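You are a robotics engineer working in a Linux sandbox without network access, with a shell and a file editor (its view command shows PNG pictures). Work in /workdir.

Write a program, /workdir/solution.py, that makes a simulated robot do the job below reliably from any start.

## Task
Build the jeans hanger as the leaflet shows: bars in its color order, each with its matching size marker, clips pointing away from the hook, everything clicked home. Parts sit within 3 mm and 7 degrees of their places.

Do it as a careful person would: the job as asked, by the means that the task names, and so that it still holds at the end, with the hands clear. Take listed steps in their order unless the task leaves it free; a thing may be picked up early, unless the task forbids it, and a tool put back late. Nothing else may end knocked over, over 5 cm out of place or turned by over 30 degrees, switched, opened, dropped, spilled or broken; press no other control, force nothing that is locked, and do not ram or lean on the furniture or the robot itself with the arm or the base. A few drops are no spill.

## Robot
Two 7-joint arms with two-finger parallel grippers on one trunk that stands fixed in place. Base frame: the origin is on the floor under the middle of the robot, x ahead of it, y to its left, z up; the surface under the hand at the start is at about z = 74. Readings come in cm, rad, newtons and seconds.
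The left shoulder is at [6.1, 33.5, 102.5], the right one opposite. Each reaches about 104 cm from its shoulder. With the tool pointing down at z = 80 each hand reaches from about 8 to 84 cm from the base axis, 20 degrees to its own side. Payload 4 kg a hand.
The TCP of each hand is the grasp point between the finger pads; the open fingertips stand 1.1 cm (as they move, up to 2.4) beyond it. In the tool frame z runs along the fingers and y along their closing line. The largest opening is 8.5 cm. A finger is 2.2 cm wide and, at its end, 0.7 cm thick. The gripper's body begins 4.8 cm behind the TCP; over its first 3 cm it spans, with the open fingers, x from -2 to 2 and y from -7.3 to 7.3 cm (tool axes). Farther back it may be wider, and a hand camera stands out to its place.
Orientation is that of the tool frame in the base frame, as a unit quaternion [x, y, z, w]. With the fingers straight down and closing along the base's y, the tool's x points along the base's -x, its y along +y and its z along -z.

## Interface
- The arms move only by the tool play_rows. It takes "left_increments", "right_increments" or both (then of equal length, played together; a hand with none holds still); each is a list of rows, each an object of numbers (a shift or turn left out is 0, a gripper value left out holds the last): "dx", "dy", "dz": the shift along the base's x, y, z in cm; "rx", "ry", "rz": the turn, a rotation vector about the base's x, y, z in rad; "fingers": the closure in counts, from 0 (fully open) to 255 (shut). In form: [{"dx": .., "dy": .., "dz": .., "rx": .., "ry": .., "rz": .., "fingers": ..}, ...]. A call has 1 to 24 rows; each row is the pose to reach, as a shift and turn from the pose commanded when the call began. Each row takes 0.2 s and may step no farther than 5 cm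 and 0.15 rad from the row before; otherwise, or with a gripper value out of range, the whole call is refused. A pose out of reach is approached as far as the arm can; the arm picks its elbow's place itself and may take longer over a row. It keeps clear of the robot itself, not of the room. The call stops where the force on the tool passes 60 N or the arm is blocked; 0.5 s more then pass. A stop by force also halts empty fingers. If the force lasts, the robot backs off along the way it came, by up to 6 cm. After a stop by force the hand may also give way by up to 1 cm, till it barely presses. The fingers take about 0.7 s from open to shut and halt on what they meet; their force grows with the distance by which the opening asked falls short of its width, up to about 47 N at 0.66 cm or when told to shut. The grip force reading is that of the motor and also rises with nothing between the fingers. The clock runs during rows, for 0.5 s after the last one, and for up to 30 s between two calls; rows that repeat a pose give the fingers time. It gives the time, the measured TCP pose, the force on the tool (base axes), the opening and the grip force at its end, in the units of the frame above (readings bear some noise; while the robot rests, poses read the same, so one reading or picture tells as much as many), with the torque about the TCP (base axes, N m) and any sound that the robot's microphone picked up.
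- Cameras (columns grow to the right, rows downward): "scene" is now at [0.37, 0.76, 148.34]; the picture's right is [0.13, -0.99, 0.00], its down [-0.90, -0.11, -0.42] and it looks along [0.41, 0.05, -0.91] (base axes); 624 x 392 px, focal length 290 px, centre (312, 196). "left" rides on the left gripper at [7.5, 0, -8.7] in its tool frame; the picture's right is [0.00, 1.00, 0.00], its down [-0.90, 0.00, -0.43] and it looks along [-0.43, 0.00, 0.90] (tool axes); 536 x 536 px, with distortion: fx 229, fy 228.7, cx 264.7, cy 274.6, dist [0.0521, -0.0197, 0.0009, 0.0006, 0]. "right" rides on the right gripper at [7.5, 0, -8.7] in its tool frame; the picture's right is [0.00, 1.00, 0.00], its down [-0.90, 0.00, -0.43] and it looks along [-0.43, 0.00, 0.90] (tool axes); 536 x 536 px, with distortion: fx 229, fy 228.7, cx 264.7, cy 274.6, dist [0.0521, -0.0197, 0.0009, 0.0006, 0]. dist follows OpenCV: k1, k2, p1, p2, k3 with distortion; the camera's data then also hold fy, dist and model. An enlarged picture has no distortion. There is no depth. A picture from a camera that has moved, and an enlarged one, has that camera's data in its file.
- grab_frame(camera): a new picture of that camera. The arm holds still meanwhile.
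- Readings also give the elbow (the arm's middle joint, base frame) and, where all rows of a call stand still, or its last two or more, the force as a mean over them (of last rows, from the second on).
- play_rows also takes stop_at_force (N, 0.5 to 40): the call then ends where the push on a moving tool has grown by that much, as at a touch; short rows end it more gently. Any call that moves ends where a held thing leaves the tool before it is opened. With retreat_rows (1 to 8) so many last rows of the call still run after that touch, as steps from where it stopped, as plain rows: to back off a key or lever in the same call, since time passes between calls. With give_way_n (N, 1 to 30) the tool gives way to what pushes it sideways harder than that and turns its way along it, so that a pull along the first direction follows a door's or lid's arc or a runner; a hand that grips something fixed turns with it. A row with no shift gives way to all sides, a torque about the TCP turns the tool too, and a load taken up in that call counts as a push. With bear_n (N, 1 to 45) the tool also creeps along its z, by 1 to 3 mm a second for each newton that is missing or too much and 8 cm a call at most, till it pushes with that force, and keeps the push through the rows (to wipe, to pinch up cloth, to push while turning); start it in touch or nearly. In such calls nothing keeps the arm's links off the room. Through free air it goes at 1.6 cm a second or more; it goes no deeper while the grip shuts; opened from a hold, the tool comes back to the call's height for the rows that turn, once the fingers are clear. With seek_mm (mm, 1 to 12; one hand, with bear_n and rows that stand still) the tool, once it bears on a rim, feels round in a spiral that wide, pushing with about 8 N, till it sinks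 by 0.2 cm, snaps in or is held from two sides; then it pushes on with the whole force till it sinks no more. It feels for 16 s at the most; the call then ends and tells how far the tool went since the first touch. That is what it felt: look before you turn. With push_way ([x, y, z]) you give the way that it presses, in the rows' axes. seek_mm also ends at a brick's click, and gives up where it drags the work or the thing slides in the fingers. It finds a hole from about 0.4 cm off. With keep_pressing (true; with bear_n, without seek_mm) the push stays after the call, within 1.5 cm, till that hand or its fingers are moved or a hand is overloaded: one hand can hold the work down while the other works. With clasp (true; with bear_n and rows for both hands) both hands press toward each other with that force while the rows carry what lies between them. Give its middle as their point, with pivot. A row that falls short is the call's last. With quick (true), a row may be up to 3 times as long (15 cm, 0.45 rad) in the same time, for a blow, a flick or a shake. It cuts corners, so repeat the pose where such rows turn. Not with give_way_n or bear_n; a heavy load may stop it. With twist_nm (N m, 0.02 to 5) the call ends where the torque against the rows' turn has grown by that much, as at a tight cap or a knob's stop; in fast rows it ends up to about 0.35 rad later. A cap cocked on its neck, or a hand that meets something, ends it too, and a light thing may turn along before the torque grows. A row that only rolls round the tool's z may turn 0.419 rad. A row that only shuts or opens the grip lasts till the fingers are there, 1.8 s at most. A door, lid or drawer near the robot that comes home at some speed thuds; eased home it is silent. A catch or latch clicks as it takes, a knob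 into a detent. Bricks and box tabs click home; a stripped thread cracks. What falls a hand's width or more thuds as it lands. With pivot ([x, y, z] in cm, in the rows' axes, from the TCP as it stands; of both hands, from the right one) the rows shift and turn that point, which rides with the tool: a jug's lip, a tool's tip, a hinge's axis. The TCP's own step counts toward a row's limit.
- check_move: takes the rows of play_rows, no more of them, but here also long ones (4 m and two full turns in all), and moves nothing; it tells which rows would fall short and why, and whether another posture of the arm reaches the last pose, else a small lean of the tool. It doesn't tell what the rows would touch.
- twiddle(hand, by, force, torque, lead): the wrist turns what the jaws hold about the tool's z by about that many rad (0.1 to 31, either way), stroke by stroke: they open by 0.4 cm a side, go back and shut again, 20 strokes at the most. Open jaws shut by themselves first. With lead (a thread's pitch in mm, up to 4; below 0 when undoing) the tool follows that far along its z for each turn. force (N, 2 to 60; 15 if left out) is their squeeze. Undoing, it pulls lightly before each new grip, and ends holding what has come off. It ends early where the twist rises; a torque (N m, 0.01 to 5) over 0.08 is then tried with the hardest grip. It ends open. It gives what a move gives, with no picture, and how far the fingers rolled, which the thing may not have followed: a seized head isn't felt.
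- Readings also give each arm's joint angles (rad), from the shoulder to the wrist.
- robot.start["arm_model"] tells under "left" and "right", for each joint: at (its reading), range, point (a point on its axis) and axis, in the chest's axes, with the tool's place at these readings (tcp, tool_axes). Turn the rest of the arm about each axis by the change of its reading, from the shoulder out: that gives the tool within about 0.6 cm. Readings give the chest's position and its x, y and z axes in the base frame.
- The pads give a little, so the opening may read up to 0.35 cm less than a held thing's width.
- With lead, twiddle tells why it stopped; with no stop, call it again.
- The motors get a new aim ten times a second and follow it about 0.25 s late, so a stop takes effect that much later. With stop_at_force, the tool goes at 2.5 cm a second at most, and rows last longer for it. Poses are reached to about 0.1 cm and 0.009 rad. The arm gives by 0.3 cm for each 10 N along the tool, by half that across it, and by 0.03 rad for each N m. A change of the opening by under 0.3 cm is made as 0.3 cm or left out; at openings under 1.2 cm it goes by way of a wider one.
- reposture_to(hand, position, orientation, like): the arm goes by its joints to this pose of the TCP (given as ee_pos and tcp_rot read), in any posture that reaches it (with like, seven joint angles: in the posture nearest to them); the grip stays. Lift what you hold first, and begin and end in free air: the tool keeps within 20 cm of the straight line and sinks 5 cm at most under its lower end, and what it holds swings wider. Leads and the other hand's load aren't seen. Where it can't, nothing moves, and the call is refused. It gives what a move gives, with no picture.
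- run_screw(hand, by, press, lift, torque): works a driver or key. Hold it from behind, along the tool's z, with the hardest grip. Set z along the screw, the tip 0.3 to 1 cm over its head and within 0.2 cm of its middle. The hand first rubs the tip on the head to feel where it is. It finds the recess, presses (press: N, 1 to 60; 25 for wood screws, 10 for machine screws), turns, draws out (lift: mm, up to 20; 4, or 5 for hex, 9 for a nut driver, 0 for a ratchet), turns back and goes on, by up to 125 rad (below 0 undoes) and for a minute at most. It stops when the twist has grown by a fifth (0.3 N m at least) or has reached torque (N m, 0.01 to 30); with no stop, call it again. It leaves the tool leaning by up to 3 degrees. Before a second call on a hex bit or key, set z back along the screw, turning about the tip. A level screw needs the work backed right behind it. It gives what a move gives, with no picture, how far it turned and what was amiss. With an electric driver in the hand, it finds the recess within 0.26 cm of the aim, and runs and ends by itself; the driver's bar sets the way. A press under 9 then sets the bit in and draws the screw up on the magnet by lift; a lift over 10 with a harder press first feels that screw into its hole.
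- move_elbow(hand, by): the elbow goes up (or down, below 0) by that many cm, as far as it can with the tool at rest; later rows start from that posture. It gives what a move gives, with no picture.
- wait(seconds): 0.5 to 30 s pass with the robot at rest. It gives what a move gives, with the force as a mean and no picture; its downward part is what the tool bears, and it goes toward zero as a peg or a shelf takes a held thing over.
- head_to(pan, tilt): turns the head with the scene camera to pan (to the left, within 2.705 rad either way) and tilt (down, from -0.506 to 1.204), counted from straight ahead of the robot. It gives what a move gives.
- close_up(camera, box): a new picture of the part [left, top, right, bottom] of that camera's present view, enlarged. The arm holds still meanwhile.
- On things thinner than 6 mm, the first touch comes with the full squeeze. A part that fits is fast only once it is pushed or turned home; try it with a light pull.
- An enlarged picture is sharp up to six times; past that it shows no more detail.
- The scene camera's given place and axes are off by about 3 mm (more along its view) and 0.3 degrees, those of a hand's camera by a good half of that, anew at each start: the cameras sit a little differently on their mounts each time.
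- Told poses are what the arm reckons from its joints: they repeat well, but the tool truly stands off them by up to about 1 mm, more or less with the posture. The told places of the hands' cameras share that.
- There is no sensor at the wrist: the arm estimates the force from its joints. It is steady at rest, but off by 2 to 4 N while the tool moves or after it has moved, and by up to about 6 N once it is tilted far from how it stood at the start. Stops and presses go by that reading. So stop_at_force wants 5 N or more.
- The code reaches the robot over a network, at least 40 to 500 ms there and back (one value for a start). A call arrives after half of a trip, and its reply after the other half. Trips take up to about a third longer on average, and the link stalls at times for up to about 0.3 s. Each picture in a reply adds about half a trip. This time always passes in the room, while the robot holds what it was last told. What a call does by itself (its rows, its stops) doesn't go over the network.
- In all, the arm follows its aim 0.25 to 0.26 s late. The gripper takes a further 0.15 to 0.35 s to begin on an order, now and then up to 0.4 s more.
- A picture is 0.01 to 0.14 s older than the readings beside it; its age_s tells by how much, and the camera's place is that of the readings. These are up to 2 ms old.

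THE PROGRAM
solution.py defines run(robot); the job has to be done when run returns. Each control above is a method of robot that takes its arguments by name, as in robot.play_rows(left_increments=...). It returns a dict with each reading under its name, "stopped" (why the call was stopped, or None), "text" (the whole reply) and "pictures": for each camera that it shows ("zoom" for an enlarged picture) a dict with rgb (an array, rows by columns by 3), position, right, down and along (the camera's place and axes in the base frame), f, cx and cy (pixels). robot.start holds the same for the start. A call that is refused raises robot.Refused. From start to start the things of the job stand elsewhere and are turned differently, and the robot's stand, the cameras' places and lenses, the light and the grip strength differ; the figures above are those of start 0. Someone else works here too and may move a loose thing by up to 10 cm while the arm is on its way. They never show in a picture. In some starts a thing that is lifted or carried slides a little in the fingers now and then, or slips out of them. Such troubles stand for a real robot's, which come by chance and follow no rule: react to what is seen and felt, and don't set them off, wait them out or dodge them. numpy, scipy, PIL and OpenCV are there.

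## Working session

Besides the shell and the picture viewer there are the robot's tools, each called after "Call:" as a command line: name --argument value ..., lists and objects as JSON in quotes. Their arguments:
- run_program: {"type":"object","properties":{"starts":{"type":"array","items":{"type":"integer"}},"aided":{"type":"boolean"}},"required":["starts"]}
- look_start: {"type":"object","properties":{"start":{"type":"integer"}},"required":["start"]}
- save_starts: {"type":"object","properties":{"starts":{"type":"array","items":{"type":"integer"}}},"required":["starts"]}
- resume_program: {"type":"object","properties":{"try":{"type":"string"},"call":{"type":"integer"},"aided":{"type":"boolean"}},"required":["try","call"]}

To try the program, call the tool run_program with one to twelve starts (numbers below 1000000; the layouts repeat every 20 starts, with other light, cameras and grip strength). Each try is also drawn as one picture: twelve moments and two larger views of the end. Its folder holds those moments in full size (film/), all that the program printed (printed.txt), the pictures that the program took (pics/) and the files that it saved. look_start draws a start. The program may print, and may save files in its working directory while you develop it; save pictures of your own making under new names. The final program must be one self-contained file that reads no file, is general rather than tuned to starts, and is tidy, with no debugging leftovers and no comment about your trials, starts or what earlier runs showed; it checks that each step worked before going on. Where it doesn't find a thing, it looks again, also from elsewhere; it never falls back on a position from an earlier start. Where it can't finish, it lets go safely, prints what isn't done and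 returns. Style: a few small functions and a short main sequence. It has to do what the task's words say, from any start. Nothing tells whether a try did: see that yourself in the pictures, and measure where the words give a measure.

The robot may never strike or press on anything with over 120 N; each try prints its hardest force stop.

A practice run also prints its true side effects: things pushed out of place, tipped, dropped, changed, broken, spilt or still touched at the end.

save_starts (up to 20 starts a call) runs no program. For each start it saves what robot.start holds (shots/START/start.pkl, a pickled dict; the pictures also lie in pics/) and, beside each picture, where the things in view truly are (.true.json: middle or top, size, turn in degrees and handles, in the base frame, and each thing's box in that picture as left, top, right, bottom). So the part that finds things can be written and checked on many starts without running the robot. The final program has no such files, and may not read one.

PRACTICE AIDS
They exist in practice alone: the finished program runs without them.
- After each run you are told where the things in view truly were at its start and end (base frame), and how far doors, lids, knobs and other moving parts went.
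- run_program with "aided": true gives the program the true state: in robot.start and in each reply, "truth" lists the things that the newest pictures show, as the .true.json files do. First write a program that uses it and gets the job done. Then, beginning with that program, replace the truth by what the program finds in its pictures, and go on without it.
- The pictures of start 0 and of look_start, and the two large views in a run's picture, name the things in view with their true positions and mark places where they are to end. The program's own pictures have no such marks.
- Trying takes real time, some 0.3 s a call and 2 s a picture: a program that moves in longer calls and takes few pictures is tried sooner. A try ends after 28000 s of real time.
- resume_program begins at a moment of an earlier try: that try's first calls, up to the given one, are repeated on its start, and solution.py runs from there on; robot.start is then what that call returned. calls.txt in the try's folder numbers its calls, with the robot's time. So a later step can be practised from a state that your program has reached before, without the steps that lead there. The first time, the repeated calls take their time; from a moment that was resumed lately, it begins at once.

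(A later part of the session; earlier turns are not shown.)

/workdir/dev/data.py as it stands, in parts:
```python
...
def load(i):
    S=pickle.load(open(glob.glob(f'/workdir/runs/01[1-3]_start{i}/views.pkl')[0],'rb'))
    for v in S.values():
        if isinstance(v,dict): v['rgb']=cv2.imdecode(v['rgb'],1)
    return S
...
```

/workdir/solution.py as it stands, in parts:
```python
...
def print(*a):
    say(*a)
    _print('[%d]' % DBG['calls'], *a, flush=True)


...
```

```bash
cd /workdir; cat src/e_find.py src/f_bench.py src/g_plan.py
```

```text
# ---------------------------------------------------------------- finding parts in a picture

def level_grid(spot, radius, level, density):
    """Points on a level around a spot; the radius may differ along x and y."""
    xs, ys = (np.arange(-count, count + 1) / density for count in np.round(np.ones(2) * radius * density))
    return np.stack(np.broadcast_arrays(spot[0] + xs[:, None], spot[1] + ys, level), -1)


def attitudes(kind, leans=()):
    step = min(0.22, 0.9 / kind.length + 0.02)
    for lean in [(0, 0, 0), *leans]:
        for rest in kind.rests:
            for yaw in np.arange(0, 2 * np.pi / (len(kind.flips) if rest[2, 2] ** 2 > 0.5 else 1), step):
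                yield pose(turn=lean) @ pose(turn=yaw * Z) @ rest


def outline_matches(view, likeness, kind, spot, radius, level, leans=()):
    """For each attitude, the place near the spot where the part's outline matches best: (score, pose), best first."""
    density, half = np.clip(24 / kind.length + 1.5, 2, 60 / np.max(radius) + 2), 0.7 * kind.length + 2
    grid = level_grid(spot, np.add(radius, half), level + 1, density)
    blurred = cv2.GaussianBlur(likeness, (0, 0), max(0.3, 0.4 * view.scale(np.r_[spot[:2], level]) / density))
    image = cv2.morphologyEx(sample(blurred, view.pixels(grid), cv2.BORDER_CONSTANT), cv2.MORPH_TOPHAT,
                             np.ones((round(6 * density), round(6 * density))))
    if image.max() < 0.4:
        return []
    size, matches = 2 * round(half * density) + 1, []
    for attitude in attitudes(kind, leans):
        place = kind.lying(attitude, spot, level)
        flat = view.on_level(apply(place, kind.blocks), level + 1)[..., 1::-1] - spot[1::-1]
        inside = filled((3 * size, 3 * size), 3 * (flat * density + size // 2) + 1)
        ring = cv2.dilate(inside, np.ones((3, 3)), iterations=round(1.1 * density) + 1) - inside
        template = cv2.resize(np.float32(inside / inside.sum() - ring / ring.sum()), (size, size),
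                              interpolation=cv2.INTER_AREA) * 9
        _, score, _, (column, row) = cv2.minMaxLoc(cv2.matchTemplate(image, template, cv2.TM_CCORR))
        matches.append((score, kind.lying(attitude, grid[row + size // 2, column + size // 2], level)))
    return sorted(matches, key=lambda match: -match[0])


def angle_apart(kind, first, second):
    return min(np.linalg.norm(turn_between(first @ flip, second)) for flip in kind.flips)


def agreement(view, kind, colour, place):
    """How well the part's outline at this pose covers the colour around it, from 0 to 1."""
    inside = view.outline(apply(place, kind.blocks))
    ring = cv2.dilate(inside, np.ones((3, 3)), iterations=round(0.25 * view.scale(place[:3, 3])) + 1) - inside
    free, likeness = view.outline(view.screens) == 0, view.colours[colour]
    return sum(sign * likeness[(mask > 0) & free].sum() / max(((mask > 0) & free).sum(), 1)
               for sign, mask in ((1, inside), (-1, ring)))


def rocked(kind, place, angle):
    return [nudged(place, turn=angle * axis, about=apply(place, kind.middle)) for axis in (0 * X, X, -X, Y, -Y)]


def edge_matches(view, kind, places):
    """Slides each pose a little to where its edges match the picture's best: (score, pose), best first."""
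    scale = view.scale(places[0][:3, 3])
    shrink = min(1, 12 / scale)
    field = cv2.resize(view.edges, None, fx=shrink, fy=shrink, interpolation=cv2.INTER_AREA)
    field = cv2.GaussianBlur(field, (0, 0), 0.1 * scale * shrink) * 0.25 * scale
    shifts, matches = level_grid((0, 0), 0.7, 0, 12).reshape(-1, 3), []
    for place in places:
        points, along = (values[::2] for values in seen_edges(view, kind, place, ())[:2])
        if len(points) < 10:
            continue
        pixels, middle = view.pixels(points), points.mean(0)
        moved = pixels + (view.pixels(middle + shifts) - view.pixels(middle))[:, None]
        seen = sample(field, (moved + 0.5) * shrink - 0.5, cv2.BORDER_CONSTANT)
        scores = -np.einsum("spc,pc->s", seen, doubled(view.pixels(points + 0.01 * along) - pixels)) - 0.15 * len(points)
        matches.append((scores.max(), nudged(place, shifts[scores.argmax()])))
    return sorted(matches, key=lambda match: -match[0])


def print_seen(view, kind, place):
    """How clearly the view shows print where the part has it, from 0 to 1."""
    if not len(kind.printed) or unit(view.pose[:3, 3] - place[:3, 3]) @ place[:3, 2] < 0.3:
        return 0
    tones = sample(view.tone, view.pixels(apply(place, kind.printed))[None]).sum(-1)
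    return ramp(tones.std() / tones.mean(), 0.02, 0.09)


def identify(view, colour, kind, spot, level, radius=1.5, known=()):
    """The attitude and pose that best explain the part near a spot, beside things whose blocks are known."""
    likeness, tumbles = view.colours[colour] * (1 - view.outline(np.concatenate([NOTHING, *known]))), len(kind.rests) > 1
    matches = outline_matches(view, likeness, kind, spot, radius, level, 0.33 * np.array([X, -X, Y, -Y]) if tumbles else ())
    places, guesses = [place for score, place in matches[:300] if score > 0.6 * matches[0][0]], []
    for _, place in edge_matches(view, kind, places) if places else ():
        if len(guesses) < 16 and all(angle_apart(kind, place, guess) > 0.8 / kind.length for guess in guesses):
            guesses.append(place)
    near = np.linalg.norm(view.pose[:3, 3] - spot) < 45
    tilt, best = 0.3 if tumbles else 0.02 if near else 0.002, NO_FIT
    for _ in range(1 + tumbles):
        for guess in guesses:
            found = fit([view], kind, guess, slack=(1, 1, 0.3 if near else 0.06, tilt, tilt, 0.3), others=known, widest=0.35)
            merit = found.merit + 80 * print_seen(view, kind, found.place)
            best = max(best, found._replace(merit=merit), key=lambda result: result.merit)
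        guesses = rocked(kind, best.place, 0.14) if guesses else ()
    return best


def standing_points(views, lowest):
    """Points of whatever stands higher than `lowest`, from the first view's edges matched in the other views."""
    first, depths = views[0], 1 / np.linspace(1 / 14, 1 / 90, 130)
    pixels = np.stack(np.meshgrid(*map(np.arange, first.size)), -1)
    rays = np.float32(np.dstack([(pixels - first.centre) / first.f, np.ones(first.size[::-1])]))
    details = [view.tone - cv2.GaussianBlur(view.tone, (0, 0), 3) for view in views]
    costs = np.zeros((len(depths), *first.size[::-1]), np.float32)
    for cost, depth in zip(costs, depths):
        for view, detail in zip(views[1:], details[1:]):
            moved = sample(detail, view.pixels(apply(first.pose, depth * rays)))
            cost += cv2.blur(np.sum((moved - details[0]) ** 2, -1), (7, 7))
    best, least, edge = costs.argmin(0), costs.min(0), np.sum(details[0] ** 2, -1)
    rival = np.where(np.abs(np.arange(len(depths))[:, None, None] - best) > 4, costs, np.inf).min(0)
    texture = cv2.blur(edge, (7, 7))
    sure = (texture > 2e-4) & (edge > texture) & (least < 0.6 * texture) & (rival > 2 * least) & (best > 0)
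    points = apply(first.pose, depths[best, None] * rays)[sure & (first.outline(first.screens) == 0)]
    points = points[points[:, 2] > lowest]
    return points[cKDTree(points).query(points, 15)[0][:, -1] < 0.8]


def columns_under(points, ground):
    """Points on a grid of 1 cm that fill the room under these points. Those that float by themselves are left out."""
    tops = np.unique(np.round(points), axis=0)
    tree = cKDTree(tops)
    groups = connected_components(tree.sparse_distance_matrix(tree, 2.9))[1]
    tops = tops[np.isin(groups, groups[tops[:, 2] < ground + 12])]
    return np.unique(np.vstack([(tops - k * Z)[tops[:, 2] - k > ground] for k in range(40)]), axis=0)


# ---------------------------------------------------------------- what lies where

COLOURS = ("pink", "teal", "yellow", "purple")
TABLE = 74.0
WORK_MIDDLE, WORK_REACH = np.array([50, 5, TABLE]), np.array([32, 58])
WORK_AREA = level_grid(WORK_MIDDLE, WORK_REACH, TABLE, 0.5)


class Trouble(Exception):
    """A step didn't go as planned."""


class Part:
    def __init__(self, kind, colour, place=None):
        self.kind, self.colour, self.place, self.seat = kind, colour, place, None
        self.name = f"{colour} {kind.name}"

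    @property
    def middle(self):
        return apply(self.place, self.kind.middle)


class Bench:
    """The robot's arms and scene camera, and what is known of the table."""

    def __init__(self, robot):
        self.robot, self.arms = robot, [Arm(robot, "left"), Arm(robot, "right")]
        self.scene, self.table, self.board, self.level = None, None, None, TABLE + 0.5
        self.frame, self.parts = Part(FRAME, "white"), []
        self.standing = np.zeros((0, 3))

    def set_frame(self, place):
        self.frame.place = FRAME.lying(FRAME.settled(place)[0], apply(place, FRAME.middle), self.level)
        for part in self.parts:
            if part.seat is not None:
                part.place = self.frame.place @ part.seat

    def loose(self):
        return [part for part in self.parts if part.seat is None]

    def in_sight(self):
        return [part for part in self.loose() if part.place is not None]

    def others(self, part=None):
        return [other for other in (self.frame, *self.parts) if other is not part and other.place is not None]

    def blocks(self, part=None, spot=None):
        """The blocks of all other parts, or of those near a spot."""
        near = [other for other in self.others(part)
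                if spot is None or np.linalg.norm(other.middle - spot) < other.kind.length / 2 + 6]
        return [apply(other.place, other.kind.blocks) for other in near]

    def inside_board(self, spots):
        """How far the spots lie inside the edge of the board that the kit lies on."""
        return -depth_outside(self.board, np.reshape(spots, (-1, 3)))[:, 0].reshape(np.shape(spots)[:-1])

    def ground(self, spot):
        """About how high a part at this spot rests."""
        return np.interp(self.inside_board(spot), (-1.5, 1.5), (TABLE, self.level))


def find_frame(bench, look):
    """The frame's pose in the pictures that `look` takes, or None."""
    whole = look()
    for _, rough in outline_matches(whole, whole.colours["white"], FRAME, WORK_MIDDLE, 28, bench.level)[:3]:
        view = look(apply(rough, FRAME.corners * 1.25))
        found = best_fit([view], FRAME, around(rough, 0.5), slack=(1, 1, 0.5, 0.002, 0.002, 0.1),
                         others=[apply(rough @ part.seat, part.kind.blocks) for part in bench.parts if part.seat is not None])
        note('frame', found.share, found.place)
        if found.share > 0.6:
            return found.place
    return None


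def largest_patch(view, colour, level):
    """The outline on a level of the largest patch of a colour in the work area, bridging the things on it."""
    grid = level_grid(WORK_MIDDLE, WORK_REACH + 4, level, 3)
    looks = sample(view.colours[colour], view.pixels(grid), cv2.BORDER_CONSTANT)
    patches = cv2.morphologyEx(np.uint8(looks > 0.5), cv2.MORPH_OPEN, np.ones((3, 3)))
    _, labels = cv2.connectedComponents(cv2.morphologyEx(patches, cv2.MORPH_CLOSE, np.ones((3, 21))))
    return cv2.convexHull(np.float32(grid[labels == np.bincount(labels[labels > 0], minlength=2).argmax(), :2]))[:, 0]


def find_surfaces(bench):
    view = bench.scene.close_up(WORK_AREA)
    bench.board = planes_of(prism(cv2.boxPoints(cv2.minAreaRect(largest_patch(view, "board", bench.level))), 0, 200)[None])
    bench.table = np.insert(largest_patch(view, "white", TABLE), 2, TABLE, axis=1)


def examine(bench, part, view, spot, radius):
    """The part's pose near a spot in a view, and how far that can be trusted: above 1 it is likely, 2 is the most."""
    found = identify(view, part.colour, part.kind, spot, bench.ground(spot), radius, bench.blocks(part, spot))
    flat, tilt = part.kind.settled(found.place)
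    place = flat if tilt < 0.22 / np.sqrt(part.kind.length) else found.place
    return place, found.share and found.share + agreement(view, part.kind, part.colour, found.place)


def search(bench, part, whole, look):
    """Looks for a part all over a view, and closely at the likeliest spots."""
    kind, best = part.kind, (1, None)
    known = [blocks for blocks, other in zip(bench.blocks(), bench.others()) if other.colour == part.colour]
    tall = bench.standing[bench.standing[:, 2] > TABLE + 2.5, None] + box(-0.6, 0.6, -0.6, 0.6, -0.6, 0.6)
    likeness = whole.colours[part.colour] * whole.outline([bench.table]) * (1 - whole.outline(tall))
    for _ in range(6):
        likeness[cv2.dilate(whole.outline(np.concatenate([NOTHING, *known])), np.ones((3, 3))) > 0] = 0
        matches = outline_matches(whole, likeness, kind, WORK_MIDDLE, WORK_REACH, bench.level)
        if not matches or matches[0][0] < 0.13 or best[0] > 1.25:
            break
        spot, half = apply(matches[0][1], kind.middle), kind.length / 2 + 4
        place, trust = examine(bench, part, look(spot + box(-half, half, -half, half, 0, 0)), spot, 2)
        note(part.name, 'search', matches[0][0], spot, trust)
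        best = max(best, (trust, place), key=lambda result: result[0])
        known.append(apply(matches[0][1], kind.blocks))
    part.place = best[1]


def read_leaflet(view, spot):
    """The bars' colours from the hook outward as the leaflet's last panel shows them, or None."""
    paper = np.median(sample(view.rgb, view.pixels(level_grid(spot, (1, 10), spot[2], 3))), (0, 1))
    view.rgb = view.rgb * paper.mean() / paper
    scale, masks = view.scale(spot), [np.float32(view.colours[colour] > 0.6) for colour in COLOURS]
    window = (round(7 * scale), round(3 * scale))
    least = np.min([cv2.boxFilter(mask, -1, window, normalize=False) for mask in masks], 0)
    count, _, _, middles = cv2.connectedComponentsWithStats(np.uint8(least > 0.04 * scale ** 2))
    if count < 2:
        return None
    middle = max(middles[1:], key=lambda panel: panel[0])
    inked = [np.argwhere(mask)[:, ::-1] for mask in masks]
    strokes = np.array([np.median(ink[np.all(np.abs(ink - middle) < (5 * scale, 2 * scale), 1)], 0) for ink in inked])
    order = np.argsort(strokes[:, 0])
    pitch = (strokes[order[-1]] - strokes[order[0]]) / 3
    if np.abs(np.diff(strokes[order, 0]) - pitch[0]).max() > 0.25 * pitch[0]:
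        return None
    beyond = strokes.mean(0) + np.array([[-2.58], [2.58]]) * pitch
    left, right = sample(cv2.GaussianBlur(view.tone, (0, 0), 0.3 * scale), beyond[None])[0].sum(1)
    return [COLOURS[k] for k in (order if left < right else order[::-1])]


# ---------------------------------------------------------------- choosing grasps

LEANS = np.radians([0, -12, -24, 20, 48, 58])
BUILT_ROOM = planes_of(box(-27, 23, -16.5, 16.5, -9, 9)[None])

Job = collections.namedtuple("Job", "kind colour seat")
Grasp = collections.namedtuple("Grasp", "cost arm tool width opening")
Plan = collections.namedtuple("Plan", "cost part grasp goal seats")


@functools.lru_cache
def hand_shape(*gaps):
    blocks = np.concatenate([WRIST_BLOCKS, *map(hand_blocks, gaps)])
    return planes_of(blocks), blocks.reshape(-1, 3)


class Room:
    """What a hand has to keep clear of while it handles a part: things that stand, and the other, low parts."""

    def __init__(self, bench, part=None):
        self.bench = bench
        self.low = np.vstack([np.zeros((0, 3))] + [apply(other.place, other.kind.cloud) for other in bench.others(part)])
        self.taken = cKDTree(np.vstack([self.low, bench.standing])[:, :2])

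    def clearance(self, tool, *gaps, low=True):
        """How far the hand at these openings stays from the things around, counted up to 1 cm; 0 on the ground."""
        (planes, corners), least = hand_shape(*gaps), 1
        tips = apply(tool, corners)
        tips = tips[tips[:, 2] < self.bench.level + 0.25]
        if len(tips) and np.any((tips[:, 2] < TABLE + 0.3) | (self.bench.inside_board(tips) > -0.8)):
            return 0
        for points, margin in ((self.bench.standing, 0.5), (self.low, 0))[:1 + low]:
            local = apply(inverse(tool), points)
            local = local[np.all((local > corners.min(0) - 1.5) & (local < corners.max(0) + 1.5), 1)]
            least = min(least, depth_outside(planes, local).min() - margin) if len(local) else least
        return least

    def space_at(self, spots):
        """How far the spots lie from other things, from the finished hanger and from the board's edge."""
        from_hanger = depth_outside(BUILT_ROOM, apply(inverse(self.bench.frame.place), spots))[:, 0] + 1
        return np.min([self.taken.query(spots[:, :2])[0], from_hanger, self.bench.inside_board(spots)], 0)

    def free_spots(self, kind, near):
        """Spots on the board that may have room for such a part: the near and roomy ones first."""
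        spots = level_grid(WORK_MIDDLE, WORK_REACH, self.bench.level, 0.6).reshape(-1, 3)
        space = self.space_at(spots)
        order = np.argsort(np.linalg.norm(spots - near, axis=1) - 12 * np.minimum(space, kind.length / 2 + 3))
        return spots[order[space[order] > 2.2]]


def bite(kind, hold, width):
    """How far both pads reach over the faces of a part with this pose in the hand."""
    x, y, z = apply(hold, kind.cloud).T
    under_pads = ((side * y > width / 2 - 0.2) & (np.abs(x) < 1.2) for side in (1, -1))
    return fingertip(width) - max(z[under].min(initial=9) for under in under_pads)


def grasp_along(room, arm, kind, place, grip, closing, approach):
    """The deepest and roomiest grasp with this closing line and approach, or None."""
    spot, axes, found = apply(place, grip.spot), np.column_stack([np.cross(closing, approach), closing, approach]), []
    for depth in (0.55, 0.35, 0.15, -0.1, -0.4):
        tool = pose(spot + (depth - fingertip(grip.width)) * approach, axes)
        if not arm.in_range(tool) or bite(kind, inverse(tool) @ place, grip.width) < 0.35:
            break
        for play in (1.2, 0.6):
            clear = room.clearance(tool, grip.width, grip.width + play)
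            cost = 3 * max(0.8 - clear, 0) + (1.2 - play) + 3 * (0.55 - depth) + arm.effort(tool)
            found += [Grasp(cost, arm, tool, grip.width, grip.width + play)] if clear > 0.1 else []
            if clear > 0.8:
                return min(found, key=lambda grasp: grasp.cost)
    return min(found, key=lambda grasp: grasp.cost, default=None)


def seating_plans(room, part, place, seat):
    """Ways to take a part that is about upright straight to its seat."""
    kind, grip = part.kind, part.kind.grips[0]
    for arm, flip, side in itertools.product(room.bench.arms, kind.flips, (1, -1)[:3 - len(kind.flips)]):
        taken = place @ flip
        closing = side * taken[:3, :3] @ grip.across
        grasp = place[2, 2] > 0.86 and grasp_along(room, arm, kind, taken, grip, closing, -taken[:3, 2])
        for seat_flip in kind.flips if grasp else ():
            tool = room.bench.frame.place @ seat @ seat_flip @ inverse(taken) @ grasp.tool
            if arm.in_range(tool) and room.clearance(tool, grip.width, low=False) > 0.5:
                yield Plan(grasp.cost + 0.2 * abs(arm.twist(tool)), part, grasp, tool, True)


def turning_grasps(room, kind, place):
    """Grasps of a part, each with the tool's and the part's pose when it is put down at the origin, by their cost."""
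    options = []
    for arm, grip, side, lean in itertools.product(room.bench.arms, kind.grips, (1, -1), LEANS):
        closing = side * place[:3, :3] @ grip.across
        approach = apply(pose(turn=lean * closing), unit(closing * closing[2] - Z))
        grasp = abs(closing[2]) < 0.5 and grasp_along(room, arm, kind, place, grip, closing, approach)
        for last_lean in LEANS if grasp else ():
            tool = pose(turn=DOWN) @ pose(turn=last_lean * Y)
            held = tool @ inverse(grasp.tool) @ place
            (lying, tipping), heights = kind.settled(held), apply(held, kind.corners)[:, 2]
            fall = max(0, heights.min() + 0.3 - apply(tool, hand_shape(grip.width)[1])[:, 2].min())
            if tipping < 0.44 and fall < 0.5 and kind.can_rest(lying):
                risk = 4 * tipping + 4 * fall + abs(lean) + 0.3 * abs(last_lean) + 0.5 * np.ptp(heights)
                shift = -apply(held, kind.middle) * (1, 1, 0) + (0.05 + fall - heights.min()) * Z
                options.append((grasp.cost + risk - 10 * lying[2, 2], grasp, nudged(tool, shift), kind.lying(lying, (0, 0), 0)))
    return sorted(options, key=lambda option: option[0])


def leads_on(room, part, place, seat):
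    """Whether the part could be seated with ease from this pose, or at least be turned more upright."""
    if place[2, 2] > 0.86:
        return any(plan.cost < 2.2 for plan in seating_plans(room, part, place, seat))
    return any(lying[2, 2] > place[2, 2] + 0.5 for *_, lying in turning_grasps(room, part.kind, place))


def put_downs(room, part, grasp, tool, lying, seat):
    """The tool's poses for putting a part down with this grasp where it has room and can be got on with."""
    spots = room.free_spots(part.kind, part.middle)
    for spot in spots[::1 + len(spots) // 250]:
        moves = [pose(spot, yaw * Z) for yaw in np.arange(12) * np.pi / 6]
        for move in sorted(moves, key=lambda move: abs(grasp.arm.twist(move @ tool))):
            if (grasp.arm.in_range(move @ tool) and room.space_at(apply(move @ lying, part.kind.cloud)).min() > 0.9
                    and room.clearance(move @ tool, grasp.width, grasp.width + 1.2) > 0.7
                    and leads_on(room, part, move @ lying, seat)):
                yield move @ tool


def staging_plans(room, part, seat):
    """Ways to put a part down on a free spot of the board, more upright or easier to take than it is now."""
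    for cost, grasp, tool, lying in turning_grasps(room, part.kind, part.place):
        for goal in itertools.islice(put_downs(room, part, grasp, tool, lying, seat), 1):
            yield Plan(cost, part, grasp, goal, False)


def ease(room, part):
    return min((option[0] for option in turning_grasps(room, part.kind, part.place)), default=np.inf)


def plans_for(bench, parts, seat, direct):
    """Ways to bring one of these parts to the seat (if `direct`) or else a step nearer to it, the best first."""
    rooms = [(Room(bench, part), part) for part in parts]
    straight = [plan for room, part in rooms if direct for plan in seating_plans(room, part, part.place, seat)]
    yield from sorted(straight, key=lambda plan: plan.cost)
    for room, part in sorted(rooms, key=lambda pair: ease(*pair)):
        yield from itertools.islice(staging_plans(room, part, seat), 6)


def matching(bench, job):
    return [part for part in bench.in_sight() if (part.kind, part.colour) == (job.kind, job.colour)]


def in_the_way(bench, job):
    """The loose parts that lie where this job's part, or the fingers that seat it, have to go."""
    margin = 0.5 + 1.9 * np.abs(job.kind.grips[0].across)
    low, high = job.kind.cloud.min(0) - margin, job.kind.cloud.max(0) + margin
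    clouds = {part: apply(inverse(bench.frame.place @ job.seat) @ part.place, part.kind.cloud) for part in bench.in_sight()}
    return [part for part, points in clouds.items() if np.any(np.all((points > low) & (points < high), 1))]


def choices(bench, jobs):
    """What could be moved next, as (parts, seat, whether they may go straight there), the most useful first.

    Clips go on from the hook outward, which leaves room for the fingers; other parts may overtake each other."""
    for job in jobs[:1 if jobs[0].kind is CLIP else None]:
        wanted, blockers = matching(bench, job), in_the_way(bench, job)
        yield blockers or wanted, job.seat, len(blockers) < 2 and all(part in wanted for part in blockers)
    wanted = matching(bench, jobs[0])
    yield [other for other in bench.in_sight() if other not in wanted and any(
        np.linalg.norm(other.middle - part.middle) < 7 for part in wanted)], jobs[0].seat, False
```

```bash
cd /workdir; cat dev/debug.py dev/data.py dev/log.sh dev/build.sh dev/t_plan.py
```

```text
# ================================================================ practice only
import pickle, time, traceback
np.set_printoptions(precision=2, suppress=True, linewidth=200)
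DBG = dict(truth={}, n=0, calls=0, clock=0)


def eul(T):
    return np.r_[T[:3, 3], np.degrees(Rotation.from_matrix(T[:3, :3]).as_euler('xyz'))]


LOGFILE, _print = open('log.txt', 'w'), print


def say(*a):
    _print('[%d %.0fs]' % (DBG['calls'], DBG['clock']), *a, flush=True, file=LOGFILE)


def print(*a):
    say(*a)
    _print('[%d]' % DBG['calls'], *a, flush=True)


def true_of(part, place):
    c = [t for t in DBG.get('last', []) if part.kind.name in t['name'] and (part.colour in ('black', 'white') or part.colour in t['name'])
         and ('hanger' in t['name'] or 'size' in t['name'])]
    if not c:
        return ''
    mid = apply(place, (part.kind.cloud.min(0) + part.kind.cloud.max(0)) / 2)
    t = min(c, key=lambda t: np.linalg.norm(t['centre'] - mid))
    m = 360 / len(part.kind.flips)
    return 'err %s yaw %.0f tilt %.0f/%s' % (mid - t['centre'], (np.degrees(np.arctan2(place[1, 0], place[0, 0])) - t['yaw'] + m / 2) % m - m / 2,
                                             np.degrees(np.arccos(np.clip(place[2, 2], -1, 1))), t['tilt'])


def draw(tag, view, items):
    im = (255 * (view.rgb[:, :, ::-1] / 255.) ** 0.7).astype(np.uint8).copy()
    for shape, place in items:
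        pts, _, _, rim = seen_edges(view, shape, place, ())
        for p, q in zip(view.pixels(pts), rim):
            cv2.circle(im, tuple(np.int32(np.round(p * 8))), 5, (0, 255, 0) if q else (0, 0, 255), -1, cv2.LINE_AA, 3)
    cv2.imwrite('d%04d_%s.jpg' % (DBG['calls'], tag), im, [1, 80])


def dump(tag, **data):
    def pack(v):
        if isinstance(v, View):
            return dict(rgb=cv2.imencode('.png', v.rgb)[1], told=v.told, mount=v.mount.copy(), f=v.f, centre=v.centre, screens=v.screens)
        return [pack(x) for x in v] if isinstance(v, (list, tuple)) else v
    b = DBG['bench']
    state = dict(frame=b.frame.place, level=b.level, board=b.board, parts=[(p.kind.name, p.colour, p.place, p.seat) for p in b.parts], truth=DBG.get('last'))
    pickle.dump({**state, **{k: pack(v) for k, v in data.items()}}, open('p%04d_%s.pkl' % (DBG['calls'], tag), 'wb'))


def note(tag, *a):
    if tag == 'played':
        arm, reply, options = a
        if reply['stopped'] or 'snap' in reply['text'] or 'heard' in reply['text'] or 'seek_mm' in options:
            lines = [l[:90] for l in reply['text'].split('\n') if not l.startswith(('left_', 'right_', 'chest', 'head', 'clock', 'stops so', 'left joints', 'right joints'))]
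            say('   ', arm.side, options, 'z %.2f f %.0f gap %.2f' % (arm.pose[2, 3], arm.push, arm.gap), ' / '.join(lines)[:260])
    elif tag == 'settled':
        if a[0] > 3:
            say('    settled', *a)
    elif tag == 'frame':
        say('frame %.2f' % a[0], eul(a[1]), true_of(DBG['bench'].frame, a[1]))
    elif tag == 'look':
        part, place, trust, view = a
        say('look', part.name, '%.2f' % trust, eul(place), true_of(part, place))
        draw('look', view, [(part.kind, place)])
        dump('look', view=view, name=part.name, guess=part.place, place=place)
    elif tag == 'take':
        plan = a[0]
        lean = lambda T: round(np.degrees(np.arcsin(T[2, 0])))
        say('TAKE', plan.part.name, plan.grasp.arm.side, 'seat' if plan.seats else 'stage',
            'cost %.1f w %.1f o %.1f' % (plan.grasp.cost, plan.grasp.width, plan.grasp.opening), lean(plan.grasp.tool), lean(plan.goal),
            plan.grasp.tool[:3, 3], plan.goal[:3, 3])
    elif tag == 'held':
        arm, found, views = a
        say('  held', arm.part.kind.name, '%.2f' % found.share, eul(inverse(arm.pose @ arm.hold) @ found.place), true_of(arm.part, found.place), 'gap %.2f' % arm.gap)
        draw('held', views[0], [(arm.part.kind, found.place)])
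        dump('held', views=views, name=arm.part.name, hold=arm.hold, tool=arm.pose, in_hand=found.place, gap=arm.gap)
    elif tag == 'sight':
        arm, frame, views = a
        say('  sight %.2f' % frame.share, eul(inverse(DBG['bench'].frame.place) @ frame.place))
        if frame.share < 0.8:
            draw('sight', views[0], [(FRAME, frame.place)])
            dump('sight', views=views, name=arm.part.name, hold=arm.hold, tool=arm.pose, found=frame.place, gap=arm.gap)
    elif tag == 'bar':
        found, guess = a
        say('  bar %.2f' % found.share, eul(inverse(guess) @ found.place))
    elif tag == 'height':
        arm, goal = a
        line = ('  height', arm.part.kind.name, '%.2f' % (arm.pose - goal)[2, 3], 'off', str((inverse(goal) @ arm.pose)[:2, 3]), 'turn', str(np.degrees(turn_between(goal, arm.pose))), 'f %.0f' % arm.push)
        if DBG.get('line') != line:
            say(*line)
        DBG['line'] = line
    elif tag == 'pushing':
        say('  pushing z %.2f f %.0f' % (a[0].pose[2, 3], a[0].push), a[0].clicked)
    elif tag == 'seated':
        say('SEATED', a[0].name, a[1].clicked)
    elif tag == 'surveyed':
        b = a[0]
        say('surveyed level %.2f' % b.level, 'missing', [p.name for p in b.parts if p.place is None])
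        dump('survey', standing=b.standing)
    elif len(a) and isinstance(a[0], str) and a[0] == 'search':
        if a[3] < 1.25:
            say('search', tag, '%.2f' % a[1], a[2], '%.2f' % a[3])
    else:
        say(tag, *a)


class Spy:
    def __init__(self, robot):
        self._robot, self.start, self.Refused = robot, robot.start, robot.Refused

    def __getattr__(self, name):
        def call(**kw):
            DBG['calls'] += 1
            reply = getattr(self._robot, name)(**kw)
            DBG['clock'] = reply.get('clock', DBG['clock'])
            if reply.get('truth') and reply.get('pictures'):
                DBG['last'] = reply['truth']
            if name == 'check_move' and 'every row' not in reply['text']:
                say('  check_move:', reply['text'][:170])
            return reply
        return call


_run, _Bench, _play = run, Bench, Arm.play


class Bench(_Bench):
    def __init__(self, robot):
        super().__init__(robot)
        DBG['bench'] = self


def _spy_play(self, *a, **k):
    DBG['arm'] = self
    return _play(self, *a, **k)


Arm.play = _spy_play


def run(robot):
    t = time.time()
    try:
        _run(Spy(robot))
    except Exception:
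        print(traceback.format_exc())
    print('real %.0f s cpu %.0f' % (time.time() - t, time.process_time()))
import glob,pickle,sys,time
sys.path.insert(0,'/workdir/dev')
exec(''.join(open(f).read() for f in sorted(glob.glob('/workdir/src/[a-z]_*.py'))))
from mont import mont
np.set_printoptions(precision=3,suppress=True,linewidth=170)
def load(i):
    S=pickle.load(open(glob.glob(f'/workdir/runs/01[1-3]_start{i}/views.pkl')[0],'rb'))
    for v in S.values():
        if isinstance(v,dict): v['rgb']=cv2.imdecode(v['rgb'],1)
    return S
def mkview(p,mount=None):
    v=View(p,np.eye(4) if mount is None else mount)
    if 'tool' in p: v.screens=apply(p['tool'],hand_blocks(p['gap']))
    return v
def overlay(view,items,gamma=0.7,r=5):
    im=(255*(view.rgb[:,:,::-1]/255.)**gamma).astype(np.uint8).copy()
    for shape,place in items:
        pts,_,_,rim=seen_edges(view,shape,place,())
        for p,q in zip(view.pixels(pts),rim): cv2.circle(im,tuple(np.int32(np.round(p*8))),r,(0,255,0) if q else (0,0,255),-1,cv2.LINE_AA,3)
    return im
def eul(T): return np.r_[T[:3,3],np.degrees(Rotation.from_matrix(T[:3,:3]).as_euler('xyz'))]
K={k.name:k for k in (HOOK,BAR,CLIP,MARKER,FRAME)}
def unpack(d):
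    v=View(dict(rgb=cv2.imdecode(d['rgb'],1),right=d['told'][:3,0],down=d['told'][:3,1],along=d['told'][:3,2],position=d['told'][:3,3],f=d['f'],cx=d['centre'][0]+.5,cy=d['centre'][1]+.5),d['mount']); v.screens=d['screens']; return v
def dumps(pattern):
    for f in sorted(glob.glob(f'/workdir/runs/{pattern}.pkl')): yield f,pickle.load(open(f,'rb'))
def bench_of(D):
    b=Bench.__new__(Bench); b.level=D['level']; b.board=D['board']; b.frame=Part(FRAME,'white',D['frame']); b.parts=[]; b.standing=NOTHING[:,0]
    for k,c,p,s in D['parts']: q=Part(K[k],c,p); q.seat=s; b.parts.append(q)
    return b
#!/bin/bash
# tidy a try's log
sed -E -e 's/(left|right) joints allow a turn about the tool.s z of: \[[^]]*\] \/ //' -e 's/stops so far: [0-9]+(, the hardest at [0-9]+ N)? \/ //' -e 's/stopped in row ([0-9]+) \((left|right) hand\): /r\1 /' -e 's/the force on the tool changed by as much.*/touch/' -e "s/'push_way': \[0, 0, -1\],? ?//" -e 's/the (left|right) tool went since the first touch:/went/' -e 's/ +/ /g' /workdir/runs/$1/log.txt
#!/bin/bash
# usage: dev/build.sh out.py extra files...
out=$1; shift
cat /workdir/src/[a-z]_*.py "$@" > $out
__name__='x'
exec(open('/workdir/dev/t_survey.py').read())
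def mkbench(i):
    st=pickle.load(open(f'/workdir/shots/{i}/start.pkl','rb'))
    class R: start=st; Refused=KeyError
    b=Bench(R); s=pickle.load(open(f'/workdir/dev/cache/survey{i}.pkl','rb')); b.level=74.6
    b.standing=pickle.load(open(f'/workdir/dev/cache/stand{i}.pkl','rb')); b.board=planes_of(prism(s['board'],0,200)[None]); K={k.name:k for k in (HOOK,BAR,CLIP,MARKER)}
    b.parts=[Part(K[k],c,p) for k,c,p in s['parts']]; b.set_frame(s['frame'])
    for p in b.parts:
        f,t=p.kind.settled(p.place)
        if t<0.22/np.sqrt(p.kind.length): p.place=f
    for a in b.arms: a.reaches=lambda *g:True; a.parked=True
    return b
OUT=[]
def approach(bench,plan,seat,direct): return plan
def park(bench,but=None):
    for a in bench.arms: a.parked=a is not but
def lean(T): return round(np.degrees(np.arcsin(T[2,0])))
def carry_out(bench,plan,seat):
    p=plan.part; arm=plan.grasp.arm; hold=inverse(plan.grasp.tool)@p.place
    if plan.seats:
        OUT.append(f'{arm.side[0].upper()}{p.kind.name[0]}'+(f'({plan.grasp.cost:.1f})' if plan.grasp.cost>2.2 else '')); p.seat=seat; p.place=bench.frame.place@seat
    else:
        r,t=p.kind.settled(plan.goal@hold); z0=p.place[2,2]; p.place=p.kind.lying(r,apply(r,p.kind.middle),74.6); d=p.middle-bench.frame.middle
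        OUT.append(f'[{arm.side[0]}{p.kind.name[0]} {z0:.0f}>{r[2,2]:.0f} {lean(plan.grasp.tool)}/{lean(plan.goal)}'+(f' c{plan.grasp.cost:.1f}' if plan.grasp.cost>2.2 else '')+']')
def find_parts(b): raise RuntimeError('stop')
def simulate(b):
    OUT.clear()
    try:
        for st in steps_of(COLOURS): complete(b,st)
    except (Trouble,RuntimeError) as e: OUT.append('FAIL')
for i in map(int,sys.argv[1:]):
    b=mkbench(i); t=time.time(); simulate(b)
    print(i,'%.0fs'%(time.time()-t),*OUT,flush=True)
```

```bash
cd /workdir; ls runs/016_start0 | head -30; sed -n 25,40p runs/016_start0/calls.txt | cut -c1-400; dev/log.sh 016_start0 | head -40 | cut -c1-220
```

```text
calls.txt
film
film.png
log.txt
pics
printed.txt
solution.py
25 51.2 s play_rows
26 51.5 s close_up
27 56.4 s play_rows
28 56.6 s close_up
29 59.2 s play_rows
30 59.4 s close_up
31 60.1 s close_up
32 71.3 s play_rows
33 72.6 s play_rows
34 73.8 s play_rows
[6 11s] frame 0.98 [ 45.17 4.61 74.81 0.24 -0.13 -89.71] err [0.06 0.21 0.21] yaw 0 tilt 0/0
[15 26s] left calibrate 1.0 [-0.05 0.09 -0.5 ]
[18 28s] frame 0.80 [ 45.11 4.34 74.66 -0.02 -0. -89.92] err [ 0.01 -0.06 0.06] yaw 0 tilt 0/0
[28 56s] right calibrate 1.0 [0.04 0.13 0.03]
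[31 59s] frame 0.94 [ 45.04 4.41 74.56 -0.04 0.02 -89.89] err [-0.06 0.01 -0.04] yaw 0 tilt 0/0
[33 73s] Not finished: the right arm was stopped on its way. Not fitted: any part.
[34 74s] Traceback (most recent call last):
 File "solution.py", line 1548, in run
 _run(Spy(robot))
 ~~~~^^^^^^^^^^^^
 File "solution.py", line 1398, in run
 park(bench)
 ~~~~^^^^^^^
 File "solution.py", line 1058, in park
 steer(bench, arm, tool_pose((22, arm.sign * 66, TABLE + 26), arm.sign * 0.75 * np.pi))
 ~~~~~^^^^^^^^^^^^^^^^^^^^^^^^^^^^^^^^^^^^^^^^^^^^^^^^^^^^^^^^^^^^^^^^^^^^^^^^^^^^^^^^^
 File "solution.py", line 1045, in steer
 raise Trouble(f"the {arm.side} arm was stopped on its way")
<run_path>.Trouble: the right arm was stopped on its way

[34 74s] real 132 s cpu 15
```

```bash
cd /workdir; cp solution.py dev/solution_016.py; cat > dev/p1.py <<'EOF'

np.set_printoptions(precision=2, suppress=True, linewidth=200)
def note(*a): pass
def run(robot):
    print(robot.start['text'][:2500])
    print(robot.start.keys())
    print(robot.start.get('arm_model'))
EOF
dev/build.sh solution.py dev/p1.py; python3 -c "
import pickle;s=pickle.load(open('shots/0/start.pkl','rb'));print(s['arm_model'])"
```

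```text
{'left': {'at': [0.14888, 0.28868, -0.41661, 1.44601, 0.11694, 1.43134, 2.57506], 'range': [[-3.05433, 3.05433], [-2.19911, 2.19911], [-3.05433, 3.05433], [0.03491, 2.53073], [-3.05433, 3.05433], [-2.04204, 2.04204], [-3.05433, 3.05433]], 'point': [[6.0, 33.0, -12.84], [6.08, 33.53, 0.0], [12.1, 33.27, 20.17], [17.69, 31.85, 40.41], [34.78, 20.23, 37.59], [43.62, 14.59, 36.12], [43.62, 14.58, 19.37]], 'axis': [[0.0, 0.0, -1.0], [0.1483, 0.9889, 0.0], [0.2815, -0.0422, 0.9586], [0.5192, 0.8469, -0.1152], [0.8358, -0.5312, -0.1389], [0.5365, 0.8439, 0.0003], [0.0002, 0.0002, -1.0]], 'slides': [False, False, False, False, False, False, False], 'tcp': [43.62, 14.58, 5.17], 'tool_axes': [[-1.0, -0.0003, -0.0002], [-0.0003, 1.0, 0.0002], [0.0002, 0.0002, -1.0]]}, 'right': {'at': [-0.71524, 0.57631, -1.40988, 1.49557, 0.56968, 1.54514, 2.46353], 'range': [[-3.05433, 3.05433], [-2.19911, 2.19911], [-3.05433, 3.05433], [0.03491, 2.53073], [-3.05433, 3.05433], [-2.04204, 2.04204], [-3.05433, 3.05433]], 'point': [[6.0, -33.0, -12.84], [5.65, -33.41, 0.0], [13.89, -41.41, 17.64], [22.21, -48.5, 35.62], [38.08, -34.98, 35.46], [46.31, -28.31, 35.21], [46.33, -28.3, 18.46]], 'axis': [[0.0, 0.0, 1.0], [0.6558, 0.755, 0.0], [-0.4114, 0.3574, -0.8384], [-0.5197, 0.6637, 0.5379], [-0.7775, -0.6284, 0.0241], [-0.6286, 0.7777, -0.0015], [-0.0021, 0.0002, 1.0]], 'slides': [False, False, False, False, False, False, False], 'tcp': [46.36, -28.3, 4.26], 'tool_axes': [[-1.0, -0.0017, -0.0021], [-0.0017, 1.0, -0.0002], [0.0021, -0.0002, -1.0]]}}
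```

Call:
resume_program --try "016_start0" --call 33

```text
start 0: the program ran to its end; ended at 73 s after 0 calls; force stops 0; side effects: none; picture: runs/017_start0/film.png
truly, at the start (base frame, cm): hanger frame middle [45.1, 4.4, 75.4], turned -90.0 degrees; hanger hook middle [34.5, 26.1, 75.7], turned -90.0 degrees; pink hanger bar middle [45.1, 39.5, 75.3], turned -90.0 degrees; teal hanger bar middle [45.1, 48.5, 75.3], turned -90.0 degrees; yellow hanger bar middle [45.1, 35.0, 75.3], turned -90.0 degrees; purple hanger bar middle [45.1, 44.0, 75.3], turned -90.0 degrees; hanger clip middle [38.8, -21.4, 75.8], turned -84.0 degrees; hanger clip middle [44.7, -21.4, 75.8], turned -98.0 degrees; hanger clip middle [53.0, -18.0, 75.6], turned -13.0 degrees; hanger clip middle [63.7, -24.9, 75.3], turned 38.0 degrees; hanger clip middle [38.4, -30.4, 75.8], turned -98.0 degrees; hanger clip middle [47.6, -29.7, 75.6], turned 92.0 degrees; hanger clip middle [51.1, -37.6, 75.0], turned 153.0 degrees; hanger clip middle [59.9, -31.7, 75.6], turned 3.0 degrees; pink size marker middle [30.2, -17.4, 75.7], turned -37.0 degrees; teal size marker middle [34.4, -37.6, 75.0], turned -18.0 degrees
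truly, at the end (base frame, cm): hanger frame middle [45.1, 4.4, 75.4], turned -90.0 degrees; hanger hook middle [34.5, 26.1, 75.7], turned -90.0 degrees; pink hanger bar middle [45.1, 39.5, 75.3], turned -90.0 degrees; teal hanger bar middle [45.1, 48.5, 75.3], turned -90.0 degrees; yellow hanger bar middle [45.1, 35.0, 75.3], turned -90.0 degrees; purple hanger bar middle [45.1, 44.0, 75.3], turned -90.0 degrees; hanger clip middle [38.8, -21.4, 75.8], turned -84.0 degrees; hanger clip middle [44.7, -21.4, 75.8], turned -98.0 degrees; hanger clip middle [53.0, -18.0, 75.6], turned -13.0 degrees; hanger clip middle [63.7, -24.9, 75.3], turned 38.0 degrees; hanger clip middle [38.4, -30.4, 75.8], turned -98.0 degrees; hanger clip middle [47.6, -29.7, 75.6], turned 92.0 degrees; hanger clip middle [51.1, -37.6, 75.0], turned 153.0 degrees; hanger clip middle [59.9, -31.7, 75.6], turned 3.0 degrees; pink size marker middle [30.2, -17.4, 75.7], turned -37.0 degrees; teal size marker middle [34.4, -37.6, 75.0], turned -18.0 degrees
t angles: [-3.061, -0.494, -1.553, 1.906, -0.518, 1.285, 2.52]
right_elbow: [26.4, -30.19, 139.21]
right hand out of reach, approached as far as the arm can: row 1 (row 1: joint 1 at its end (1 is at the shoulder); short by 2.8 cm and 0.035 rad)
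right joints allow a turn about the tool's z of: [5.585, -0.524]
chest position: [0.02, 0.01, 102.5]
chest axes: [[1.0, 0.0, 0.0], [0.0, 1.0, 0.0], [0.0, 0.0, 1.0]]
head pan, tilt: [0.0, 0.89]
dict_keys(['stopped', 'text', 'clock', 'left_ee_pos', 'left_tcp_rot', 'left_force', 'left_wrist_torque', 'left_finger_gap', 'left_grasp_force', 'left_joint angles', 'left_elbow', 'right_ee_pos', 'right_tcp_rot', 'right_force', 'right_wrist_torque', 'right_finger_gap', 'right_grasp_force', 'right_joint angles', 'right_elbow', 'right hand out of reach, approached as far as the arm can', "right joints allow a turn about the tool's z of", 'chest position', 'chest axes', 'head pan, tilt', 'pictures', 'arm_model'])
{'left': {'at': [0.14888, 0.28868, -0.41661, 1.44601, 0.11694, 1.43134, 2.57506], 'range': [[-3.05433, 3.05433], [-2.19911, 2.19911], [-3.05433, 3.05433], [0.03491, 2.53073], [-3.05433, 3.05433], [-2.04204, 2.04204], [-3.05433, 3.05433]], 'point': [[6.0, 33.0, -12.84], [6.08, 33.53, 0.0], [12.1, 33.27, 20.17], [17.69, 31.85, 40.41], [34.78, 20.23, 37.59], [43.62, 14.59, 36.12], [43.62, 14.58, 19.37]], 'axis': [[0.0, 0.0, -1.0], [0.1483, 0.9889, 0.0], [0.2815, -0.0422, 0.9586], [0.5192, 0.8469, -0.1152], [0.8358, -0.5312, -0.1389], [0.5365, 0.8439, 0.0003], [0.0002, 0.0002, -1.0]], 'slides': [False, False, False, False, False, False, False], 'tcp': [43.62, 14.58, 5.17], 'tool_axes': [[-1.0, -0.0003, -0.0002], [-0.0003, 1.0, 0.0002], [0.0002, 0.0002, -1.0]]}, 'right': {'at': [-0.71524, 0.57631, -1.40988, 1.49557, 0.56968, 1.54514, 2.46353], 'range': [[-3.05433, 3.05433], [-2.19911, 2.19911], [-3.05433, 3.05433], [0.03491, 2.53073], [-3.05433, 3.05433], [-2.04204, 2.04204], [-3.05433, 3.05433]], 'point': [[6.0, -33.0, -12.84], [5.65, -33.41, 0.0], [13.89, -41.41, 17.64], [22.21,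 -48.5, 35.62], [38.08, -34.98, 35.46], [46.31, -28.31, 35.21], [46.33, -28.3, 18.46]], 'axis': [[0.0, 0.0, 1.0], [0.6558, 0.755, 0.0], [-0.4114, 0.3574, -0.8384], [-0.5197, 0.6637, 0.5379], [-0.7775, -0.6284, 0.0241], [-0.6286, 0.7777, -0.0015], [-0.0021, 0.0002, 1.0]], 'slides': [False, False, False, False, False, False, False], 'tcp': [46.36, -28.3, 4.26], 'tool_axes': [[-1.0, -0.0017, -0.0021], [-0.0017, 1.0, -0.0002], [0.0021, -0.0002, -1.0]]}}
```

```bash
cd /workdir; dev/log.sh 016_start10 | awk -F'[[ ]' '$2>=170 && $2<=300' | cut -c1-200 | head -90
```

```text
[172 264s] held bar 0.87 [-0.13 -0.03 -0.14 0.35 -0.04 -0.32] err [ 0.04 -0.2 0.05] yaw -0 tilt 0/0 gap 1.22
[172 264s] sight 0.92 [ 0.05 0.05 0.06 0.07 -0.02 0.11]
[175 269s] height bar 0.04 off [ 0.01 -0.01] turn [-0.05 0.07 -0.21] f 4
[177 273s] left {'bear_n': 28, } z 78.45 f 28 gap 1.22 heard: snap
[177 273s] height bar -0.12 off [ 0.06 -0.01] turn [-0.16 -0.16 -0.21] f 28
[179 276s] SEATED yellow bar True
[182 281s] look purple bar 1.68 [50.18 48.82 74.61 -0. -0. 89.91] err [ 0.08 -0.18 0.01] yaw -0 tilt 0/0
[183 281s] TAKE purple bar left seat cost 0.0 w 1.2 o 2.4 0 0 [53.38 48.81 77.49] [53.3 -6.34 78.37]
[188 289s] left {} z 82.48 f 2 gap 0.00 r3 the held thing left the tool; the commanded pose is now the 
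[188 289s] Looking again: the purple bar slipped out of the fingers.
[191 292s] frame 0.87 [ 49.89 9.26 74.68 0.04 0.03 -89.79] err [-0.11 0.06 0.08] yaw 0 tilt 0/0
[208 329s] look purple bar 1.60 [50.61 50.1 74.77 -0. 0. 89.93] err [ 0.01 -0.3 0.17] yaw -18 tilt 0/90
[209 329s] TAKE purple bar left seat cost 0.0 w 1.2 o 2.4 0 0 [53.81 50.09 77.65] [53.14 -6.08 78.37]
[218 343s] held bar 0.77 [-0.09 -0.12 -0.03 -1.57 -0.15 -0.79] err [ 0.09 -0.32 0.09] yaw -3 tilt 1/90 gap 1.22
[218 343s] sight 0.97 [ 0.26 0.09 0.04 0.02 -0.02 -0.02]
[225 351s] settled 5 [ 0. 0.04 -0.03] [0. 0. 0.]
[226 353s] left {'stop_at_force': 6} z 78.65 f 5 gap 1.22 r7 touch
[226 353s] height bar 0.29 off [0.01 0. ] turn [-0.19 0.29 -0.02] f 5
[227 356s] height bar 0.27 off [0.06 0. ] turn [-0.18 -0.05 -0.13] f 8
[228 372s] left {'bear_n': 10, 'seek_mm': 2.5} z 78.23 f 10 gap 1.22 went [0.0, -0.24, -0.41]
[228 372s] height bar -0.13 off [0.06 0.23] turn [-0.32 1.55 -0.82] f 10
[230 376s] height bar -0.16 off [-0.01 0.2 ] turn [-0.19 0.06 -0.13] f 28
[235 385s] left {'stop_at_force': 6} z 79.11 f 4 gap 0.00 r10 touch
[236 386s] pushing z 79.11 f 6 False
[237 387s] pushing z 79.10 f 9 False
[238 388s] pushing z 79.10 f 12 False
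[239 388s] pushing z 79.09 f 16 False
[240 389s] pushing z 79.09 f 19 False
[241 390s] pushing z 79.09 f 22 False
[242 391s] pushing z 79.09 f 25 False
[243 392s] pushing z 79.09 f 28 False
[244 393s] pushing z 79.09 f 32 False
[245 394s] pushing z 79.08 f 35 False
[246 395s] pushing z 79.08 f 38 False
[247 396s] pushing z 79.10 f 40 False
[248 397s] pushing z 79.09 f 43 False
[249 398s] pushing z 79.09 f 46 False
[250 398s] pushing z 79.09 f 49 False
[251 399s] pushing z 79.08 f 52 False
[252 401s] SEATED purple bar False
[252 401s] Looking again: the purple bar doesn't click.
[256 408s] frame 0.90 [ 49.92 8.82 74.67 0.04 0.03 -89.48] err [-0.08 0.02 0.07] yaw -0 tilt 0/0
[274 450s] look purple bar 1.50 [49.66 -6.43 74.61 -0. 0. 90.42] err [-0.44 -0.03 -0.69] yaw -1 tilt 0/90
[275 450s] TAKE purple bar right seat cost 0.1 w 1.2 o 2.4 0 0 [52.86 -6.41 77.49] [53.26 -6.5 78.37]
[284 461s] held bar 0.74 [-0.01 -0.43 0.62 -0.63 -0.22 -0.13] err [-0.04 -0.05 -0.13] yaw -20 tilt 1/90 gap 1.22
[284 461s] sight 0.97 [-0.02 -0. -0.07 -0.06 0.06 -0.06]
[287 464s] held bar 0.76 [ 0.02 -0.06 -0.02 -0.5 -0.1 -0.11] err [ 0.05 -0.03 -0.08] yaw 88 tilt 0/90 gap 1.22
[287 464s] sight 0.98 [ 0.02 -0. -0.1 -0.03 0.06 0.04]
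[294 472s] settled 5 [-0.07 0.08 -0.01] [ 0.01 -0. -0. ]
[295 474s] right {'stop_at_force': 6} z 77.81 f 2 gap 1.22 r7 touch
[295 474s] height bar 0.21 off [-0.08 -0.03] turn [ 0.14 0.33 -0.34] f 2
[297 477s] height bar 0.20 off [ 0.03 -0.05] turn [ 0.15 -0.13 0.12] f 27
```

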